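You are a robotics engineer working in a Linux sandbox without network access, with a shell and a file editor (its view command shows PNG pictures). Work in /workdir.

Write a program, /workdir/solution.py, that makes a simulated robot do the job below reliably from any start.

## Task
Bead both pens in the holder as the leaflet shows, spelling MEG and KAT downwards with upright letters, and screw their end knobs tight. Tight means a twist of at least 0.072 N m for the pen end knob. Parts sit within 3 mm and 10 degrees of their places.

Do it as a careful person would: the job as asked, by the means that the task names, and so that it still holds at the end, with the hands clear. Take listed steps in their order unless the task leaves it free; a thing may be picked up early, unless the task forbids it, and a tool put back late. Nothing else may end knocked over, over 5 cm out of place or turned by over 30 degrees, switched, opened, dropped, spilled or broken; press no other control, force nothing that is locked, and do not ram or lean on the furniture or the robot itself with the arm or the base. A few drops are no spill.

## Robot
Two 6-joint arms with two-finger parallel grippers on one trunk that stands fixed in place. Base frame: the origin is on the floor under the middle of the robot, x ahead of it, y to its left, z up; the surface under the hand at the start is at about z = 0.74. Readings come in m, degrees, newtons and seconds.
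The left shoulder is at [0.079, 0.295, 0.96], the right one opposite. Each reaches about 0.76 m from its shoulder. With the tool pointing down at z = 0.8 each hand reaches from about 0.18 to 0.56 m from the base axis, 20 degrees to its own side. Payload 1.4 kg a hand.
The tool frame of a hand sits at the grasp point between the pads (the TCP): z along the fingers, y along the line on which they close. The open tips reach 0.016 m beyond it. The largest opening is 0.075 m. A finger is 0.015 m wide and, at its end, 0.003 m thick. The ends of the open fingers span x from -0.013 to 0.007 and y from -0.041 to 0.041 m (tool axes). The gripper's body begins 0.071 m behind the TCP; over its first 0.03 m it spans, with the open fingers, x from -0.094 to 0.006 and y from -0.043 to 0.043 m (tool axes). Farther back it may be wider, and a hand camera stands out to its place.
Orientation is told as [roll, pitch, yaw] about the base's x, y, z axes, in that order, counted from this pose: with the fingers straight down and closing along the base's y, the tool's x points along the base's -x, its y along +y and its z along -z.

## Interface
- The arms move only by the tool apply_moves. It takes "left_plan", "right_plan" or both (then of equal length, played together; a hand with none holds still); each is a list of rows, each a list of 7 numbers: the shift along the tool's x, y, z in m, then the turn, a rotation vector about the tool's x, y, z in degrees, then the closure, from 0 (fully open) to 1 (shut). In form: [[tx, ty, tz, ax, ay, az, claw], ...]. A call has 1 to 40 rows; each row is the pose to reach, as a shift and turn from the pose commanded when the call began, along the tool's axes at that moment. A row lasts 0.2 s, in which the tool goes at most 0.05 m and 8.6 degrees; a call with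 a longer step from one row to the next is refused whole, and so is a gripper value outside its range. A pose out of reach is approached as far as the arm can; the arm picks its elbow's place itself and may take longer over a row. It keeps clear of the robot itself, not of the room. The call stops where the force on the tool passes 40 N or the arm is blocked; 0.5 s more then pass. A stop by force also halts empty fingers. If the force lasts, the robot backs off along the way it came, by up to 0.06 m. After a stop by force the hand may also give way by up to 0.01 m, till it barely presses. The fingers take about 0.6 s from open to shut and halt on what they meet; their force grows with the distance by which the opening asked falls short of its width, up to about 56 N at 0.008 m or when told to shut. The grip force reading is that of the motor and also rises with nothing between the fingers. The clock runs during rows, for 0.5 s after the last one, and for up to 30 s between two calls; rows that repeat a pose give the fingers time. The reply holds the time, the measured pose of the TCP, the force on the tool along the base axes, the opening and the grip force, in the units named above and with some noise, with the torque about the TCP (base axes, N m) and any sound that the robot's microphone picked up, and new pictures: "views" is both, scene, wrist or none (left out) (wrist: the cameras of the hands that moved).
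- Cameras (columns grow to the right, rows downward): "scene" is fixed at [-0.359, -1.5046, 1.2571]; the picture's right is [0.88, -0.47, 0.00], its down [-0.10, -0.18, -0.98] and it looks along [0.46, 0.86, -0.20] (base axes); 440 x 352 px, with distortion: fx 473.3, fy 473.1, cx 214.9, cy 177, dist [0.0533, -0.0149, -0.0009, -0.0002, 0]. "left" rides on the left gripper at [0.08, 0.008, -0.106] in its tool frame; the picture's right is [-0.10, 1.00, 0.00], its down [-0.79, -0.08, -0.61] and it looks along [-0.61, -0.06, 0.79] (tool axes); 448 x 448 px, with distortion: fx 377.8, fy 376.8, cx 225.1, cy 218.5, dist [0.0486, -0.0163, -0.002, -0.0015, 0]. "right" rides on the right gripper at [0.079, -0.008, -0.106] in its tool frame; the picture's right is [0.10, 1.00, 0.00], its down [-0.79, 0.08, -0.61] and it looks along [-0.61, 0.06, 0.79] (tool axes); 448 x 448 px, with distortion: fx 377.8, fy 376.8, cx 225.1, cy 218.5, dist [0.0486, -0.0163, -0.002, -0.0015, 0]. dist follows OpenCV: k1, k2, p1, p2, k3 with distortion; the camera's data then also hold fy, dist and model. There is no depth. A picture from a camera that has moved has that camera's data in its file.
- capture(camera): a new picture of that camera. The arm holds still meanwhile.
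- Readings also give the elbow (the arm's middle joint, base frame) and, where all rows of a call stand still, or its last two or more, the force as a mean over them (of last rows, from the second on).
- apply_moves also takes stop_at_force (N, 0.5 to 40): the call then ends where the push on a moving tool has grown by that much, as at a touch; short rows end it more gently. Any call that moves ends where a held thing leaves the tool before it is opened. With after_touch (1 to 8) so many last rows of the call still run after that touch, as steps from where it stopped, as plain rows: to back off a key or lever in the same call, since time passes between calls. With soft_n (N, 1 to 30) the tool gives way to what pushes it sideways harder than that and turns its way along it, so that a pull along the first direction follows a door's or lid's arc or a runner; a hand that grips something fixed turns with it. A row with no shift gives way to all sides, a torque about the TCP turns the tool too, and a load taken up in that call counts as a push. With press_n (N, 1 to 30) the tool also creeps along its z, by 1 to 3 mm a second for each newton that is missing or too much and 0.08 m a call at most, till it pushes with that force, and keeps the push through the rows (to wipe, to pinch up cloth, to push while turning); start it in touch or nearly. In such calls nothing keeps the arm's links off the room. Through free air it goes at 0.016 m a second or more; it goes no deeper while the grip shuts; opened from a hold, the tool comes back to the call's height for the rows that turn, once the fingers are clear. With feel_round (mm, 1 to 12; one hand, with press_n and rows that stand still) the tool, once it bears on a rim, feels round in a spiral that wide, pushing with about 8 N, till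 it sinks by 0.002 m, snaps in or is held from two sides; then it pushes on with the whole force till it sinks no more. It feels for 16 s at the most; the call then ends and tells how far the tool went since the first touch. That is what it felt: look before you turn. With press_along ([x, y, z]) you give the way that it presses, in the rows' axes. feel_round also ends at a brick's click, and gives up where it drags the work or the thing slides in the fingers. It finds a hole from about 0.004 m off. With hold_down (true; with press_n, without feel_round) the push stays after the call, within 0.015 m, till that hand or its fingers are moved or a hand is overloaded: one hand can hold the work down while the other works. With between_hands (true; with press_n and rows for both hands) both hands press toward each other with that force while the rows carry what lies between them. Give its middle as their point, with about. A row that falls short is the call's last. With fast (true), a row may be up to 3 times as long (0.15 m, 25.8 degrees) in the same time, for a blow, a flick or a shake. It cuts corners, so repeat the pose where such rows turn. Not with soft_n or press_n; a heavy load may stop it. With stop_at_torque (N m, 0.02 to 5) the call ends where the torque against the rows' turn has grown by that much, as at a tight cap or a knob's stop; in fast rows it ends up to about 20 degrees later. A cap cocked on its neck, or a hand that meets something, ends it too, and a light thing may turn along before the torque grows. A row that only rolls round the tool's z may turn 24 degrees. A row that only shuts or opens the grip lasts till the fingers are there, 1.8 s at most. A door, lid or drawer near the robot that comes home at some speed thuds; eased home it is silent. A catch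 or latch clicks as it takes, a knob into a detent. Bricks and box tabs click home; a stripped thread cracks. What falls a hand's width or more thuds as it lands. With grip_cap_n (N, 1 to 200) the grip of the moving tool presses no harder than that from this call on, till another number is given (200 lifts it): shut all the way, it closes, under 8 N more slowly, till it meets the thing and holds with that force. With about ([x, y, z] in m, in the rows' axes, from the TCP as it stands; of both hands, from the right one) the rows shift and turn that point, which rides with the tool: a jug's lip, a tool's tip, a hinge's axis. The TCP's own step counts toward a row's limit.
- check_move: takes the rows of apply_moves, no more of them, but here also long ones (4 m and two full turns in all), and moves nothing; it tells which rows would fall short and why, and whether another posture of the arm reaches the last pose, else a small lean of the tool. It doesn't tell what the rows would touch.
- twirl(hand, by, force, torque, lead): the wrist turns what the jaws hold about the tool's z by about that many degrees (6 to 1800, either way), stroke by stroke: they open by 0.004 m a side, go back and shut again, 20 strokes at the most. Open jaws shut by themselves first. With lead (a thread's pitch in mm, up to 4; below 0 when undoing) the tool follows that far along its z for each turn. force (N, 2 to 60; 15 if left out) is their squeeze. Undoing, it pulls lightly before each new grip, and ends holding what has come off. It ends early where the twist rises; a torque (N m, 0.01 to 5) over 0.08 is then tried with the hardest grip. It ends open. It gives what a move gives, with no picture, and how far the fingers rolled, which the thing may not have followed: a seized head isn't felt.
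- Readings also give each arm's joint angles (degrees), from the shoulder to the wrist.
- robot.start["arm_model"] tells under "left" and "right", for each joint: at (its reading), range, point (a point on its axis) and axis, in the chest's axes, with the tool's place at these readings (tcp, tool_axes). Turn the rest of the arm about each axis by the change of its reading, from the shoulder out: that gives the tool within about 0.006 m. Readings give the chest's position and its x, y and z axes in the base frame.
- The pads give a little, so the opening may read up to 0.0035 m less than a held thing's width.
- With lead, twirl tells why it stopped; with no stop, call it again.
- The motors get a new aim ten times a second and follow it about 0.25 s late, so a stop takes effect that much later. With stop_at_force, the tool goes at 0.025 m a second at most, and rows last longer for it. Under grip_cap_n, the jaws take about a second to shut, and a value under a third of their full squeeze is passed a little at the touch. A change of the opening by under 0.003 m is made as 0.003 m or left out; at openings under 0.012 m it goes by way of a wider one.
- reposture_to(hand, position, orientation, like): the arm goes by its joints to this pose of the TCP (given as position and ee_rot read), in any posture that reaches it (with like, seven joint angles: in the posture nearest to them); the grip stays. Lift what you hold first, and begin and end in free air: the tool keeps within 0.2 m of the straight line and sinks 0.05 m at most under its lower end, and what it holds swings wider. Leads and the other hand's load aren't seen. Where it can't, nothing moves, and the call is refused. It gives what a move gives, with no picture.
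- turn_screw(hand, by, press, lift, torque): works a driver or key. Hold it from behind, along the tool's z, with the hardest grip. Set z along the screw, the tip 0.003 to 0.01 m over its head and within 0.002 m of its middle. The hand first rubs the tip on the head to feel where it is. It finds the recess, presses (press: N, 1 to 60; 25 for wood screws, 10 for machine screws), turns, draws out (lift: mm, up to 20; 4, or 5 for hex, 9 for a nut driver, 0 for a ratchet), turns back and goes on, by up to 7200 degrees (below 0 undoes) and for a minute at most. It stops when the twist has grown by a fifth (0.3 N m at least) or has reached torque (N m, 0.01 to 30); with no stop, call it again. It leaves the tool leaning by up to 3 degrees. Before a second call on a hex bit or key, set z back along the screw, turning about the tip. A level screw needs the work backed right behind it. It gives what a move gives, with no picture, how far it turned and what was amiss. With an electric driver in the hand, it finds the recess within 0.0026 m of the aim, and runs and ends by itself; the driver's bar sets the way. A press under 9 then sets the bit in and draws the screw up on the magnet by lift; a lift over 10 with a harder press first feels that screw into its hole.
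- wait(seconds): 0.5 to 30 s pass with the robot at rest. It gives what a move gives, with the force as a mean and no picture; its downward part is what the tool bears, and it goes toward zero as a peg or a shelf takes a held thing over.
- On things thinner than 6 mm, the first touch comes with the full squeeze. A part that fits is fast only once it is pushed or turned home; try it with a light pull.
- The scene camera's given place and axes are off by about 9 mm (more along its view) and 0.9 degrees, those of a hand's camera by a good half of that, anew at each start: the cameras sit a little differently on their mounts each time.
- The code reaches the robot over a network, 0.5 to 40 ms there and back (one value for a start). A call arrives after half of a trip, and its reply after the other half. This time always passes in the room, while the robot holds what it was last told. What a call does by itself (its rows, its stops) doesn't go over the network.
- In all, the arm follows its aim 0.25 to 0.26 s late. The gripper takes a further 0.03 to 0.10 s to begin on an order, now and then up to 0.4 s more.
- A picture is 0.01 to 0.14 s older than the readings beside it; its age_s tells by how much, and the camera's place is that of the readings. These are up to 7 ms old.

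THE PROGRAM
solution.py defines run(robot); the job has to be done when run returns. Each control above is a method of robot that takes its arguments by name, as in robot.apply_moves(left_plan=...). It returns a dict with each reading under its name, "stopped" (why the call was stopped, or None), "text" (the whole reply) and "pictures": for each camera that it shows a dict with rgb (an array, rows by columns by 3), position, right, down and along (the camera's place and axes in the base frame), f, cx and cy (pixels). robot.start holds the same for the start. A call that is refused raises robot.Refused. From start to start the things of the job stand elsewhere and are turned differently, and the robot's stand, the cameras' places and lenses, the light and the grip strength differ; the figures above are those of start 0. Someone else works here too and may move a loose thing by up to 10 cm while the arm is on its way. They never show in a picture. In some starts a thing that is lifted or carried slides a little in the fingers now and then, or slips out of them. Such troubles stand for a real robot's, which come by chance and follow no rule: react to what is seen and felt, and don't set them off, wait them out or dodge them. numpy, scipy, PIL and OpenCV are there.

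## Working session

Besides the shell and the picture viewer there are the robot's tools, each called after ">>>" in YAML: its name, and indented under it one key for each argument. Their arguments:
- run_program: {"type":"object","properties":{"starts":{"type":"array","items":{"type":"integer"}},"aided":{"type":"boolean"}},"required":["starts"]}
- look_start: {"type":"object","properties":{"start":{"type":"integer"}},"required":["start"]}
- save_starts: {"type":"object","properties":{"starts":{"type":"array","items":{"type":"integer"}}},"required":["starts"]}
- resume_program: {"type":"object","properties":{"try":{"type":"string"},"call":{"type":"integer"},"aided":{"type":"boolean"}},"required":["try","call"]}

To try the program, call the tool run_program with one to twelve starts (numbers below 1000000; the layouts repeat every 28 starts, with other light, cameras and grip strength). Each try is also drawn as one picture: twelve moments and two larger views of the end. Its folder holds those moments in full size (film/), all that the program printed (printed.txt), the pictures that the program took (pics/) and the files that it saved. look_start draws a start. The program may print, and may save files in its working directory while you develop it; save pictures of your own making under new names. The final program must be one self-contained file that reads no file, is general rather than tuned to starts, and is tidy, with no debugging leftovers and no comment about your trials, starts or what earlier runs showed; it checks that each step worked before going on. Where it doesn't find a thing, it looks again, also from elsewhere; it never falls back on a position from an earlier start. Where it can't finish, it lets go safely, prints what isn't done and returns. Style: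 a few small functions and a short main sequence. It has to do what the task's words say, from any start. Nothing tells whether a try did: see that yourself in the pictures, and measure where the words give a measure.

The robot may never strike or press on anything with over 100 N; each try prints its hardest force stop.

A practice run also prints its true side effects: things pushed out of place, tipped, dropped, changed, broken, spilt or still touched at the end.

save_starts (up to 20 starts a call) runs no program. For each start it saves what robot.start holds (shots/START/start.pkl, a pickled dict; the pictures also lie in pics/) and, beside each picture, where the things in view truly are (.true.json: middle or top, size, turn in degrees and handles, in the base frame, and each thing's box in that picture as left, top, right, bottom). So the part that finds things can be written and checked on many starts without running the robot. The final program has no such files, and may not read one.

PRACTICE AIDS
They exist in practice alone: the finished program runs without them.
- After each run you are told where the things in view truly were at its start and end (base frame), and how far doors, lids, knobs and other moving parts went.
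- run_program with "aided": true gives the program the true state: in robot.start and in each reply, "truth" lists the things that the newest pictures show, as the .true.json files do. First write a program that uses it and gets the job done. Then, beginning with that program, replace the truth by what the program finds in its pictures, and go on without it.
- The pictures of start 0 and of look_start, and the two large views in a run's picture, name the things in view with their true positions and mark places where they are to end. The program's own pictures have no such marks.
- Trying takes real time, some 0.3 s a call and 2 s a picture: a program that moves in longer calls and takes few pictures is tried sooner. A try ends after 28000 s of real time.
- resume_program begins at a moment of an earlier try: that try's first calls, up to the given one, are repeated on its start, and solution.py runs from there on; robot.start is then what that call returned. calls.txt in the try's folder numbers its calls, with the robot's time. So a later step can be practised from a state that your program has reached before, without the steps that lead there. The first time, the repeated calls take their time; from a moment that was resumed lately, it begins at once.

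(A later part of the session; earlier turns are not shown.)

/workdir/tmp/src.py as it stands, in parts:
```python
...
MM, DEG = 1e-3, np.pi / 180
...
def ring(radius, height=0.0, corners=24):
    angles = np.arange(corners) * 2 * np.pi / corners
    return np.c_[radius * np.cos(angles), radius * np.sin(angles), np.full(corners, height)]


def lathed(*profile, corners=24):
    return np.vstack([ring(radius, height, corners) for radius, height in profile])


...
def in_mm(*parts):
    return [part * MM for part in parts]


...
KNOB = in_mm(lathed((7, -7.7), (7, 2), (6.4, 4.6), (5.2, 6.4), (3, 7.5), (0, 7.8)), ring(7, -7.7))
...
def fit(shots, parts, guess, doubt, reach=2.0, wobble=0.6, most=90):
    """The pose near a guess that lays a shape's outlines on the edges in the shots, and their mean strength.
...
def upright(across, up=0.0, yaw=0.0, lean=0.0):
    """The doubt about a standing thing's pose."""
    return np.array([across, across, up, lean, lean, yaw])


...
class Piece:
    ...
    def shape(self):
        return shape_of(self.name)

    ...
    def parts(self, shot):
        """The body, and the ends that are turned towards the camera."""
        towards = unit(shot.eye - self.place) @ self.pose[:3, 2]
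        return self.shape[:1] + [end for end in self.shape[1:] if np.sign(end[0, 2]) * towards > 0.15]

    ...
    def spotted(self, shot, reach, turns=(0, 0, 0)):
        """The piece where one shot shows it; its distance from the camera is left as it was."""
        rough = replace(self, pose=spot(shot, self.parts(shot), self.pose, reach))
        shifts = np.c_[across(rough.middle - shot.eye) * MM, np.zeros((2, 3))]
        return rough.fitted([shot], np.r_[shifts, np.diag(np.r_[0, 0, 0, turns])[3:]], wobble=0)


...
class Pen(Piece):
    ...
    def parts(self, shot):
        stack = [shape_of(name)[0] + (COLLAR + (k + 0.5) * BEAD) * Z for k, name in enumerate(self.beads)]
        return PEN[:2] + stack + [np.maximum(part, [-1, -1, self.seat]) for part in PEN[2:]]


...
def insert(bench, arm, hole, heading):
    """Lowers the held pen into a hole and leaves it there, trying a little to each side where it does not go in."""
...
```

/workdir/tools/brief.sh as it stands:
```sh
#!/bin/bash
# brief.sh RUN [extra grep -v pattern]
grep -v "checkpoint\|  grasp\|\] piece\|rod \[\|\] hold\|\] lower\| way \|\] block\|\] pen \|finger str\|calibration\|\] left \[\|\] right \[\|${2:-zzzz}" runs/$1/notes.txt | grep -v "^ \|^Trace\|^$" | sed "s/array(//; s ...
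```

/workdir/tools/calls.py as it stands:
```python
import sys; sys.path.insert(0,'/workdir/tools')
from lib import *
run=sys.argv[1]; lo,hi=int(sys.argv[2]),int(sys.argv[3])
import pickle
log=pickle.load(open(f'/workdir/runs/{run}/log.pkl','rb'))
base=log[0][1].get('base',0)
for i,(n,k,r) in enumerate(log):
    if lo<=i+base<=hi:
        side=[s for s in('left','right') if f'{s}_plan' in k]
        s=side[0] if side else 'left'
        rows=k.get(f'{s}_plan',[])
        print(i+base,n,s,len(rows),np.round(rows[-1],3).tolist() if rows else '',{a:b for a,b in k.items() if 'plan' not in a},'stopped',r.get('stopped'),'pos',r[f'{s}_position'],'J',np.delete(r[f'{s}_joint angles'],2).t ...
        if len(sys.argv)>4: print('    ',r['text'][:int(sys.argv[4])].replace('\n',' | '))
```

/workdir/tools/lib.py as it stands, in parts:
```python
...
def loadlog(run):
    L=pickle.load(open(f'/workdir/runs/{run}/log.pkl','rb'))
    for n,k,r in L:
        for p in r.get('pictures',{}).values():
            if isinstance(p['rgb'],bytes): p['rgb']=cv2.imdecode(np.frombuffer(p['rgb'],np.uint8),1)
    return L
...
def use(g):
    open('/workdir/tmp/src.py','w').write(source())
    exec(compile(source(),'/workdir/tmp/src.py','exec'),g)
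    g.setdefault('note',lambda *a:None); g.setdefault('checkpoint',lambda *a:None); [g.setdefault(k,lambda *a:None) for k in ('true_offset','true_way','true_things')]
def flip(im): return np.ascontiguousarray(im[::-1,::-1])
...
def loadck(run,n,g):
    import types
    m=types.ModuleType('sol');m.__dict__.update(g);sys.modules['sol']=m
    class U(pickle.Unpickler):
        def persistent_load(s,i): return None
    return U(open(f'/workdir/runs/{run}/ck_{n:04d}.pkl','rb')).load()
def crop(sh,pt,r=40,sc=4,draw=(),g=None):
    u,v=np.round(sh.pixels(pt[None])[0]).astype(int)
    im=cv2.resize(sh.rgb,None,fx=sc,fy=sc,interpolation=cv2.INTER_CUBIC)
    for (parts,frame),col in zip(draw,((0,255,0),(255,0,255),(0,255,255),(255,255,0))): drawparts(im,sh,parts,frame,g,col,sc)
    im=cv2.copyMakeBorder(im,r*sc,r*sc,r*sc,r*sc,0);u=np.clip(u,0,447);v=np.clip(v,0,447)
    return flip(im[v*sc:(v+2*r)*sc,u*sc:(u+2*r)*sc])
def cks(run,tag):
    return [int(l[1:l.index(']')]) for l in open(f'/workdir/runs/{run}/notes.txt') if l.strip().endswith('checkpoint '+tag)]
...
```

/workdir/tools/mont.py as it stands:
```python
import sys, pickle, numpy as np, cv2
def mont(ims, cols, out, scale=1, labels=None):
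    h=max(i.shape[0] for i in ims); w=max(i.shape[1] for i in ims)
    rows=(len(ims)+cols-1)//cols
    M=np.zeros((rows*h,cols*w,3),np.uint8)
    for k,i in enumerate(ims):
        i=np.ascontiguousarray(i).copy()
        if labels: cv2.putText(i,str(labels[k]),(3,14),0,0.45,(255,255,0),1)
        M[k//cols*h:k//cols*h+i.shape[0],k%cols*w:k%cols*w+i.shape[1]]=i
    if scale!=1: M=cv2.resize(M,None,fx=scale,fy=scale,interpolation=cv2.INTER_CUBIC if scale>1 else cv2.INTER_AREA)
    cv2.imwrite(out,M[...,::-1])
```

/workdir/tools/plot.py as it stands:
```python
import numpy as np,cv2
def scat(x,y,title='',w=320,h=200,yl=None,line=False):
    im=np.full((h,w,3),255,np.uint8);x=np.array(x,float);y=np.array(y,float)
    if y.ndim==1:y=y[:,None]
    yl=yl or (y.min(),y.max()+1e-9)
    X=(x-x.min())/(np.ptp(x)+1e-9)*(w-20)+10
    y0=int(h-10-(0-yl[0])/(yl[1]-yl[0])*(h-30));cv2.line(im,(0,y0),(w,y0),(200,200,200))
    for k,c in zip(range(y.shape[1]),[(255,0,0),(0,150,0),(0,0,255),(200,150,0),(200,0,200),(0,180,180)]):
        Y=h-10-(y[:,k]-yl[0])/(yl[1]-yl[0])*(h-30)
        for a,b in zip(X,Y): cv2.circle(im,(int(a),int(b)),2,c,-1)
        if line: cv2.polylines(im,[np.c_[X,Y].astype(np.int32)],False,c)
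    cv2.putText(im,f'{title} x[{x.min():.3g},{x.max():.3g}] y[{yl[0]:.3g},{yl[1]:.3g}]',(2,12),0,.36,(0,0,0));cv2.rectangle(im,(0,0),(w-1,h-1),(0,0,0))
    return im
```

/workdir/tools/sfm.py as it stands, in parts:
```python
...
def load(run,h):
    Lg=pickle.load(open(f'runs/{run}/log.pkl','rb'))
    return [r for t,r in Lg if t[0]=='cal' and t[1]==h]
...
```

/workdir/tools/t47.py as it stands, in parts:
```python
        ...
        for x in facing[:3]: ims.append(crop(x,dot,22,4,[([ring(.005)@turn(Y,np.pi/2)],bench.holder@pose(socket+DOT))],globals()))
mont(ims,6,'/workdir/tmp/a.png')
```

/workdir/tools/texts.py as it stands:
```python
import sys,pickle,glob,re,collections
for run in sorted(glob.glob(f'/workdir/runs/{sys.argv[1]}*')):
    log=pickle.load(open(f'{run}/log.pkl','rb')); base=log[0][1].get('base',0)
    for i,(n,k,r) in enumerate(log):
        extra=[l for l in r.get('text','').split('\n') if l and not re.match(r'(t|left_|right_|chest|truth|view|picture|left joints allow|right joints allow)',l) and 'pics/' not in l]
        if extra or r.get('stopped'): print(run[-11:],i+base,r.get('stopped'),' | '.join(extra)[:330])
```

```bash
cd /workdir && cat > tools/data.py <<'EOF'
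"""datasets from the checkpoints of aided runs"""
from lib import *
def rawlog(run): return pickle.load(open(f'/workdir/runs/{run}/log.pkl','rb'))
def gather(runs,tag,g):
    out=[]
    for run in runs:
        log=rawlog(run);base=log[0][1].get('base',0)
        for c in cks(run,tag):
            try: d=loadck(run,c,g)
            except Exception as e: continue
            if not isinstance(d[0],(list,tuple)): continue
            T=[t for n,k,r in log[max(c-base-5,0):c-base+1] for t in r.get('truth',[])]
            T=list({(t['name'],tuple(np.round(t['centre'],2))):t for t in T}.values())
            out.append((run,c,d,T))
    return out
def runs_of(*prefixes): return sorted(os.path.basename(p) for x in prefixes for p in glob.glob(f'/workdir/runs/{x}_*'))
def kind(t):
    n=t['name']; return 'knob' if 'knob' in n else n.split()[0]
def nearest(T,place,within=.02):
    T=[t for t in T if ('bead' in t['name'] and 'board' not in t['name']) or 'knob' in t['name']]
    if not T: return None
    t=min(T,key=lambda t:np.linalg.norm(t['centre']-place))
    return t if np.linalg.norm(t['centre']-place)<within else None
def label(im,s):
    im=im.copy();cv2.putText(im,s,(2,11),0,.4,(0,0,0),3,cv2.LINE_AA);cv2.putText(im,s,(2,11),0,.4,(255,255,0),1,cv2.LINE_AA);return im
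def sheet(ims,cols,path='/workdir/tmp/a.png'):
    h,w=ims[0].shape[:2];ims=list(ims)+[np.zeros((h,w,3),np.uint8)]*(-len(ims)%cols)
    cv2.imwrite(path,np.vstack([np.hstack(ims[i:i+cols]) for i in range(0,len(ims),cols)])[...,::-1])
EOF
cat > tools/t52.py <<'EOF'
import sys; sys.path.insert(0,'/workdir/tools')
from data import *
use(globals())
D=gather(runs_of('024'),'close',globals())
ims=[];done=set()
for run,c,(shots,piece,seen),T in D:
    if isinstance(piece,Pen): continue
    t=nearest(T,piece.place)
    k=kind(t) if t else None
    key=(run,k,tuple(np.round(t['centre'],2)) if t else 0)
    if k not in sys.argv[1].split(',') or key in done: continue
    done.add(key)
    for i,sh in enumerate(shots):
        im=crop(sh,piece.place,r=52,sc=1,draw=[(seen.parts(sh),seen.pose)] if i==1 else [],g=globals())
        ims.append(label(cv2.resize(im,(140,140)),f'{run[-2:]}:{c} {k}' if i==0 else f'{seen.name} {seen.strength:.2f}' if i==1 else ''))
print(len(ims)//3)
sheet(ims[:12*8],12)
EOF
python3 tools/t52.py white,knob
```

```text
16
```

View /workdir/tmp/a.png

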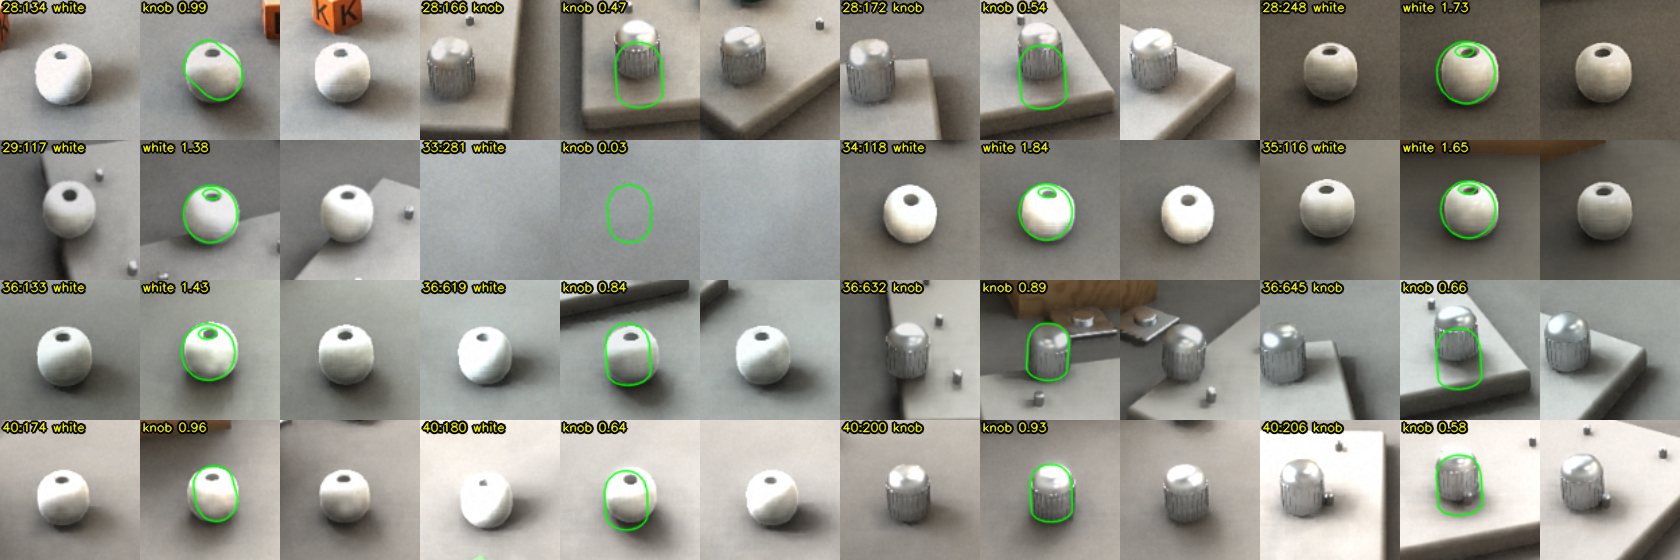

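```bash
cd /workdir && sh() { awk -v lo=$2 -v hi=$3 '{ if (match($0,/^\[[0-9]+\]/)) { c=substr($0,2,RLENGTH-2)+0; if (c>=lo && c<=hi) print } }' runs/$1/notes.txt | grep -v checkpoint | sed "s/array(//; s/'yaw', //; s/'tilt', //; s/  */ /g; s/\[ /[/g" | cut -c1-190; }; declare -f sh > tools/sh.sh; sh 024_start36 329 369; echo; sh 024_start36 800 826; echo; sh 024_start40 70 112; python3 -c "
import pickle
L=pickle.load(open('runs/024_start36/log.pkl','rb'))
for t in L[1007][2]['truth']+L[64-1][2]['truth']:
    if 'knob' in t['name'] or 'round' in t['name']: print(t)
" | head -5
```

```text
[329] sits yellow yellow [-0.5 -1.5 -1.6] 1.69 true ([6., -5., 0.]), -92.0, 0, 1, 0)
[329] STEP the purple bead onto the teal pen
[331] grasp left purple 2.2 h/t/r/twist/lean [-90. 40. 0. 10. 40.]
[331] grasp right purple 2.1 h/t/r/twist/lean [90. 40. 0. 10. 40.]
[337] examine purple -> purple [0.5661 0.0177 0.7416] [1.2 9.5 -5.9] up 1.0 1.44 true ([6., -14., 5.]), -81.0, 7, 0, 0)
[337] grasp right purple 5.0 h/t/r/twist/lean [87. 40. 0. 10. 40.]
[337] travel right [0.566 0.013 0.767] gap 5
[339] pick purple [-1.8 0.7 3.1] 1.07 1.44
[345] hold purple [3.2 -0.1 11.2] moved [0.8 -0.1 0.6 -0. -0.8 -0. ] 1.05 0.0129 true ([8., -14., 1.]), -90.0, -3, 1, 1)
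[348] hold purple [3.3 0. 11.2] moved [0.1 0.1 0.1 0. 0.6 0. ] 1.87 0.0129 true ([1., -5., 2.]), -177.0, -90, 2, 1)
[349] right rod [-0.9 -0.1 1.8] 1.37 piece [0. 0. 0.] 1.87
[349] left rod [2. -0.4 -0.9] 1.25 piece [-2.2 -1.4 -2.1] 1.37
[349] way [4.5 1.3 -11.9] misfit [1.] true ([8., 2., -14.]), -177.0, 2, 2)
[356] hold purple [3.5 0. 11.3] moved [0.2 0. 0.1 0. 1.7 0. ] 1.8 0.0129 true ([-0., -4., 2.]), -177.0, -90, 2, 2)
[357] right rod [2.3 -1.1 1.4] 1.21 piece [0. 0. 0.] 1.8
[357] left rod [2. -0.3 -1. ] 1.17 piece [-2. -1.4 0.6] 1.21
[357] way [1.3 -0.6 -4.8] misfit [1.8] true ([5., 0., -6.]), -177.0, 2, 2)
[367] hold purple [3.3 0. 11.2] moved [-0.1 -0. -0.1 -0. -1.4 -0. ] 1.84 0.0129 true ([-0., -4., 2.]), -177.0, -90, 1, 1)
[368] right rod [5.5 -0.7 -0.5] 1.27 piece [0. 0. 0.] 1.84
[368] left rod [2.1 -0.6 -1. ] 1.2 piece [-2.1 -1.6 0.7] 1.3
[368] way [-0.5 0.4 -3.2] misfit [1.3] true ([4., 1., -4.]), -177.0, 1, 2)
[369] lower [2.8 1.6 10.1] [-7.3, -5.7, 6.2] False
[369] MISSED

[800] examine knob -> knob [0.4684 -0.0698 0.7571] [-3.7 -0.2 2.2] up 1.0 0.94 true ([10., -3., -1.]), 75.0, 5, 0, 0)
[800] grasp right knob 0.2 h/t/r/twist/lean [35. 45. 0. 0. 45.]
[802] pick knob [0.7 -1.3 -1.3] 0.87 0.94
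[810] hold knob [0.6 0.6 8.8] moved [-0.7 0.6 -0.6 0. -1.4 0. ] 0.68 0.0126 true ([10., -4., -1.]), 75.0, 5, 0, 2)
[813] hold knob [2. 3.9 9.7] moved [1.4 3.3 0.9 -0. 1.7 0. ] 1.06 0.0126 true ([12., -7., 1.]), 40.0, -30, 2, 2)
[814] right rod [0.4 -3.1 -1.6] 1.22 piece [0. 0. 0.] 1.06
[814] left rod [-1.3 -4.3 -2.1] 1.19 piece [0.3 0.1 1.6] 0.78
[814] way [-0.5 -8.1 -13.6] misfit [1.8] true ([-3., -3., -12.]), 40.0, 2, 2)
[818] hold knob [2. 3.8 9.7] moved [0. -0.1 0. -0. 0.9 -0. ] 0.97 0.0126 true ([11., -7., -0.]), 39.0, -30, 0, 1)
[819] right rod [1.7 -2.9 -1. ] 1.27 piece [0. 0. 0.] 0.97
[819] left rod [-0.8 -4.2 -2.1] 1.09 piece [0.2 -0. 0.9] 0.37
[819] way [0.2 0.2 -3.1] misfit [1.6] true ([-2., 5., -2.]), 39.0, 0, 1)
[820] lower [1.3 1.2 3.8] [-6.7, -9.5, -0.7] False
[821] hold knob [1.9 3.8 9.6] moved [-0.1 -0. -0.1 -0. 2.6 0. ] 0.98 0.0126 true ([12., -8., 1.]), 39.0, -30, 1, 2)
[822] right rod [0.9 -1.3 -1. ] 1.28 piece [0. 0. 0.] 0.98
[822] left rod [1.6 -2.7 -1.6] 1.05 piece [0.9 0.2 3.3] 0.32
[822] way [0. 0.9 -1.2] misfit [2.4] true ([-3., 5., 0.]), 39.0, 1, 1)
[826] sits knob grey [0. -2.1 -1.6] 0.38 true ([96., -29., -159.]), 22.0, 0, 90, 0)
[826] NOT SEATED

[70] examine pen teal [1. 0.4 -1.1] 1.58 true ([3., -7., 1.]), -81.0, -50, 2, 2)
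[70] grasp left teal 0.3 h/t/r/twist/lean [10. 45. 0. 2. 45.]
[72] pick teal [-0.5 -0.5 -3.8] 1.49 1.58
[78] hold teal [-1.6 -0.5 10. ] moved [-2. -0.5 -1.6 0. 2.3 0. ] 1.27 0.0101 true ([0., -6., 1.]), -80.0, -50, 0, 3)
[80] hold teal [-2.4 -0.7 11.1] moved [0.1 -0.1 0.1 -0. 1.4 -0. ] 1.4 0.0101 true ([-3., -5., 2.]), -90.0, -60, 3, 1)
[82] lower [2.6 0.2 10.1] [1.8, -2.9, 1.8] True
[83] lower [2.8 -0.1 10. ] [-1.7, 2.1, -0.5] True
[85] hold teal [-2.3 -0.6 11. ] moved [-0. 0. -0. -0. -0.1 -0. ] 1.38 0.0101 true ([-2., -4., 2.]), -90.0, -60, 3, 1)
[87] lower [5.2 0.3 16.5] [-2.9, -0.3, 2.9] True
[88] lower [5.6 0.1 15.4] [-0.6, -0.3, -0.1] True
[90] hold teal [-2.4 -0.6 11.1] moved [-0. -0. -0. 0. 0.1 0. ] 1.3 0.0101 true ([-3., -5., 2.]), -84.0, -54, 2, 2)
[93] lower [-0.6 -0. 15. ] [2.1, -2.1, 1.1] True
[94] lower [-0.6 0.3 14.4] [2.9, -3.9, 0.2] True
[96] hold teal [-2.2 -0.7 11. ] moved [0.1 -0. 0. -0. -0.2 -0. ] 1.38 0.0101 true ([-2., -4., 1.]), -96.0, -66, 4, 1)
[99] lower [2.2 3.4 22. ] [-1.7, -1.5, 1.1] True
[100] lower [2.3 3.4 21.8] [-3.2, 0.6, 1.7] True
[102] hold teal [-2.3 -0.6 11. ] moved [-0.1 0. -0. -0. 0.1 0. ] 1.36 0.0101 true ([-3., -7., 1.]), -75.0, -45, 3, 1)
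[105] lower [2.3 -2.7 21.9] [-1.7, -0.4, 0.0] True
[106] lower [2.4 -3.1 22.1] [-1.6, 0.5, -0.1] True
[108] hold teal [-2.2 -0.7 11. ] moved [0.1 -0. 0.1 0. -0.1 0. ] 1.36 0.0101 true ([-4., -5., 2.]), -105.0, -75, 3, 1)
[110] lower [1.9 0.4 22.8] [-1.8, 0.2, 1.6] True
[111] lower [1.7 0.5 23. ] [-0.6, -1.4, 0.9] True
[112] TROUBLE the teal pen does not go into its hole
[112] travel left [0.568 0.187 0.858] gap -1
{'name': 'white round bead', 'centre': [0.505, 0.091, 0.831], 'size': [0.017, 0.017, 0.014], 'yaw': 85.0, 'tilt': 0, 'foot_top_z': [0.824, 0.838]}
{'name': 'white round bead', 'centre': [0.505, 0.091, 0.887], 'size': [0.017, 0.017, 0.014], 'yaw': -33.0, 'tilt': 0, 'foot_top_z': [0.88, 0.894]}
{'name': 'black round bead', 'centre': [0.503, 0.01, 0.831], 'size': [0.017, 0.017, 0.014], 'yaw': 70.0, 'tilt': 2, 'foot_top_z': [0.824, 0.838]}
{'name': 'black round bead', 'centre': [0.502, 0.01, 0.887], 'size': [0.017, 0.017, 0.014], 'yaw': -168.0, 'tilt': 2, 'foot_top_z': [0.879, 0.894]}
{'name': 'pen end knob', 'centre': [0.593, 0.065, 0.747], 'size': [0.014, 0.014, 0.016], 'yaw': 22.0, 'tilt': 90, 'foot_top_z': [0.738, 0.755]}
```

```bash
cd /workdir && cat tools/pics.py; cat > tools/pp.py <<'EOF'
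import sys; sys.path.insert(0,'/workdir/tools')
from data import *
# pp.py COLS SIZE RUN:lo-hi ... ; whole pictures
cols,size=int(sys.argv[1]),int(sys.argv[2]);ims=[]
for a in sys.argv[3:]:
    run,r=a.split(':');lo,hi=map(int,r.split('-'));L=rawlog(run);base=L[0][1].get('base',0)
    for i,(n,k,rep) in enumerate(L):
        if lo<=i+base<=hi:
            for c,p in rep.get('pictures',{}).items():
                im=cv2.imdecode(np.frombuffer(p['rgb'],np.uint8),1)
                ims.append(label(cv2.resize(im if c=='scene' else flip(im),(size,size),interpolation=cv2.INTER_AREA),f'{run[-2:]}:{i+base} {c}'))
sheet(ims,cols)
EOF
python3 tools/pp.py 5 320 024_start36:332-352 024_start36:818-826 024_start40:78-90
```

```text
from lib import *
run=sys.argv[1];lo,hi=int(sys.argv[2]),int(sys.argv[3]);cols=int(sys.argv[4]) if len(sys.argv)>4 else 3;sc=float(sys.argv[5]) if len(sys.argv)>5 else 1
base=int(open(f'/workdir/runs/{run}/notes.txt').read().split(']')[0][1:]) if os.path.exists(f'/workdir/runs/{run}/base') else 0
L=loadlog(run);base=L[0][1].get('base',0)
P=[(i+base,flip(p['rgb']) if c!='scene' else p['rgb']) for i,(n,k,r) in enumerate(L) for c,p in r.get('pictures',{}).items() if i and lo<=i+base<=hi]
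if len(sys.argv)>6: x0,y0,x1,y1=map(int,sys.argv[6].split(','));P=[(i,p[y0:y1,x0:x1]) for i,p in P]
mont([cv2.resize(p,None,fx=sc,fy=sc,interpolation=cv2.INTER_CUBIC if sc>1 else cv2.INTER_AREA) for i,p in P],cols,'/workdir/tmp/a.png',labels=[i for i,p in P])
```

View /workdir/tmp/a.png

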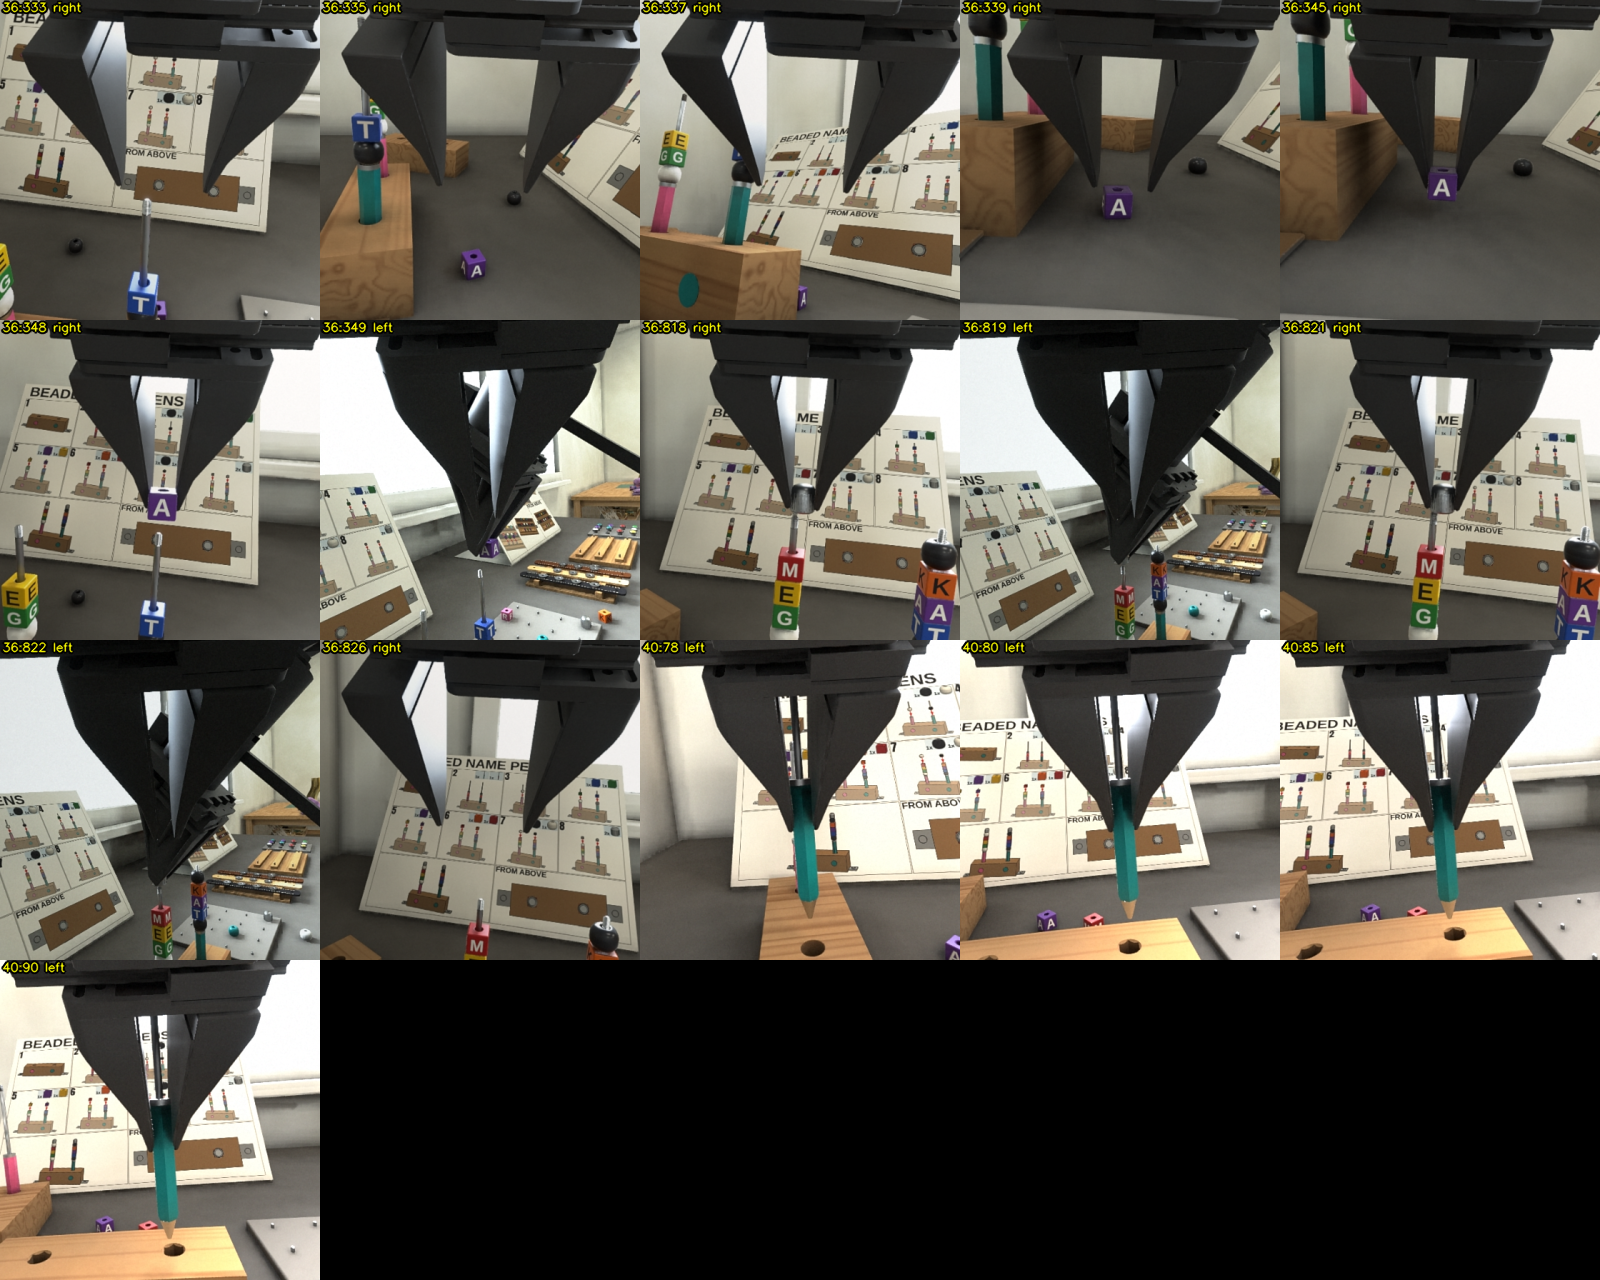

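```bash
cd /workdir
cat tools/sub.py tools/ed.py | head -40; cat > tools/t53.py <<'EOF'
import sys; sys.path.insert(0,'/workdir/tools')
from data import *
use(globals())
D=gather(runs_of('024'),'close',globals())
done=set();R={}
def rnd(r,h,rt,hole):
    zs=np.linspace(-1,1,9); c=np.sqrt(1-(rt/r)**2)
    return in_mm(lathed(*[(r*np.sqrt(1-(z*c)**2),z*h) for z in zs]),ring(hole,h))
for run,c,(shots,piece,seen),T in D:
    if isinstance(piece,Pen): continue
    t=nearest(T,piece.place)
    if not t: continue
    k=kind(t);key=(run,k,tuple(np.round(t['centre'],2)))
    if key in done or seen.name!=k or seen.strength<.8: continue
    done.add(key)
    if k in('white','black'):
        for r in (7.5,7.75,8,8.25,8.5):
          for rt in (3,4,4.8):
            for h in (6.7,7):
              R.setdefault(('round',r,rt,h),[]).append(fit(shots,rnd(r,h,rt,2.65)[:1],seen.pose,upright(MM,MM),wobble=2)[1])
        for hole in (2,2.2,2.4,2.65,2.9):
            R.setdefault(('hole',hole),[]).append(fit(shots,rnd(8,7,4,hole)[1:],seen.pose,upright(MM,MM),wobble=2)[1])
    elif k!='knob':
        for s in (.94,.96,.98,1,1.02):
            R.setdefault(('cube',s),[]).append(fit(shots,lambda sh:[p*s for p in seen.parts(sh)[:1]],seen.pose,upright(MM,MM,DEG),wobble=2)[1])
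    else:
        for s in (.94,.97,1,1.03):
          for h in (.94,.97,1,1.03):
            R.setdefault(('knob',s,h),[]).append(fit(shots,[KNOB[0]*[s,s,h]],seen.pose,upright(MM,MM),wobble=2)[1])
for k,v in R.items(): print(k,len(v),round(np.mean(v),3))
EOF
python3 tools/t53.py | paste - - -
```

```text
def sub(f,*pairs):
    f='/workdir/parts/'+f;s=open(f).read()
    for a,b in zip(pairs[::2],pairs[1::2]):
        assert a in s,(f,a)
        s=s.replace(a,b)
    open(f,'w').write(s)
def cut(f,a,b,new):
    f='/workdir/parts/'+f;s=open(f).read();i=s.index(a);j=s.index(b,i) if b else len(s)
    open(f,'w').write(s[:i]+new+s[j:])
s=open('/workdir/tools/dev.py').read()
s=s.replace("def truth(name):",'''def _truths(): return [t for n, k, r in _REC.log[-2:] for t in r.get('truth', [])]
def true_way(held, pen):
    key = 'knob' if held.name == 'knob' else held.name + ' '
    P = [t for t in _truths() if t['name'] == pen.name + ' pen']; B = [t for t in _truths() if key in t['name'] and not t['name'].endswith('pen')]
    if not P or not B: return None
    b = min(B, key=lambda t: np.linalg.norm(t['centre'] - held.place)); p = P[-1]
    socket = np.array(p['centre'])
    return (np.r_[socket[:2] - b['centre'][:2], p['foot_top_z'][1] - b['foot_top_z'][0]] / MM).round(), 'yaw', b['yaw'], 'tilt', b['tilt'], p['tilt']
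def true_things(pen):
    T = {(t['name'], round(t['centre'][2], 2)): t for t in _truths() if np.hypot(*(t['centre'] - pen.place)[:2]) < .02}
    return [(t['name'].split()[0], t['foot_top_z'][0], t['yaw'], t['tilt']) for t in sorted(T.values(), key=lambda t: t['centre'][2])]
def final_report(bench):
    if 'truth' not in _REC.start: return
    park(bench)
    for pen in bench.pens.values():
        arm = bench.left
        travel(bench, arm, viewpoints(bench, arm, pen.point(.12), FAR, 45 * DEG, [bench.heading])[0]); arm.look()
        note('RESULT', pen.name, true_things(pen))
def truth(name):''')
open('/workdir/tools/dev.py','w').write(s)
s=open('/workdir/tools/lib.py').read()
s=s.replace("g.setdefault('true_offset',lambda *a:None)","[g.setdefault(k,lambda *a:None) for k in ('true_offset','true_way','true_things')]")
open('/workdir/tools/lib.py','w').write(s)
('round', 7.5, 3, 6.7) 12 0.962	('round', 7.5, 3, 7) 12 0.958	('round', 7.5, 4, 6.7) 12 1.005
('round', 7.5, 4, 7) 12 1.003	('round', 7.5, 4.8, 6.7) 12 1.045	('round', 7.5, 4.8, 7) 12 1.031
('round', 7.75, 3, 6.7) 12 1.052	('round', 7.75, 3, 7) 12 1.062	('round', 7.75, 4, 6.7) 12 1.098
('round', 7.75, 4, 7) 12 1.132	('round', 7.75, 4.8, 6.7) 12 1.155	('round', 7.75, 4.8, 7) 12 1.137
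('round', 8, 3, 6.7) 12 1.125	('round', 8, 3, 7) 12 1.157	('round', 8, 4, 6.7) 12 1.179
('round', 8, 4, 7) 12 1.211	('round', 8, 4.8, 6.7) 12 1.231	('round', 8, 4.8, 7) 12 1.219
('round', 8.25, 3, 6.7) 12 1.167	('round', 8.25, 3, 7) 12 1.197	('round', 8.25, 4, 6.7) 12 1.216
('round', 8.25, 4, 7) 12 1.253	('round', 8.25, 4.8, 6.7) 12 1.266	('round', 8.25, 4.8, 7) 12 1.266
('round', 8.5, 3, 6.7) 12 1.174	('round', 8.5, 3, 7) 12 1.202	('round', 8.5, 4, 6.7) 12 1.212
('round', 8.5, 4, 7) 12 1.253	('round', 8.5, 4.8, 6.7) 12 1.264	('round', 8.5, 4.8, 7) 12 1.275
('hole', 2) 12 1.732	('hole', 2.2) 12 1.779	('hole', 2.4) 12 1.81
('hole', 2.65) 12 1.755	('hole', 2.9) 12 1.588	('cube', 0.94) 17 1.602
('cube', 0.96) 17 1.635	('cube', 0.98) 17 1.641	('cube', 1) 17 1.629
('cube', 1.02) 17 1.597	('knob', 0.94, 0.94) 6 0.897	('knob', 0.94, 0.97) 6 0.906
('knob', 0.94, 1) 6 0.913	('knob', 0.94, 1.03) 6 0.924	('knob', 0.97, 0.94) 6 0.976
('knob', 0.97, 0.97) 6 0.98	('knob', 0.97, 1) 6 0.986	('knob', 0.97, 1.03) 6 0.995
('knob', 1, 0.94) 6 1.029	('knob', 1, 0.97) 6 1.035	('knob', 1, 1) 6 1.041
('knob', 1, 1.03) 6 1.054	('knob', 1.03, 0.94) 6 1.043	('knob', 1.03, 0.97) 6 1.058
('knob', 1.03, 1) 6 1.062	('knob', 1.03, 1.03) 6 1.081	
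```

```bash
cd /workdir && cat > tools/t54.py <<'EOF'
import sys; sys.path.insert(0,'/workdir/tools')
from data import *
use(globals())
ims=[]
for run,c in (('024_start28',248),('024_start34',118),('024_start35',116),('024_start40',212),('024_start36',632),('024_start40',200),('024_start28',449),('024_start28',539)):
    shots,piece,seen=loadck(run,c,globals())
    for sh in shots[1:3]:
        p=seen.spotted(sh,2*MM)
        ims.append(crop(sh,seen.place,r=32,sc=5,draw=[(p.parts(sh),p.pose)],g=globals()))
sheet(ims,4)
EOF
python3 tools/t54.py
```

```text
(no output)
```

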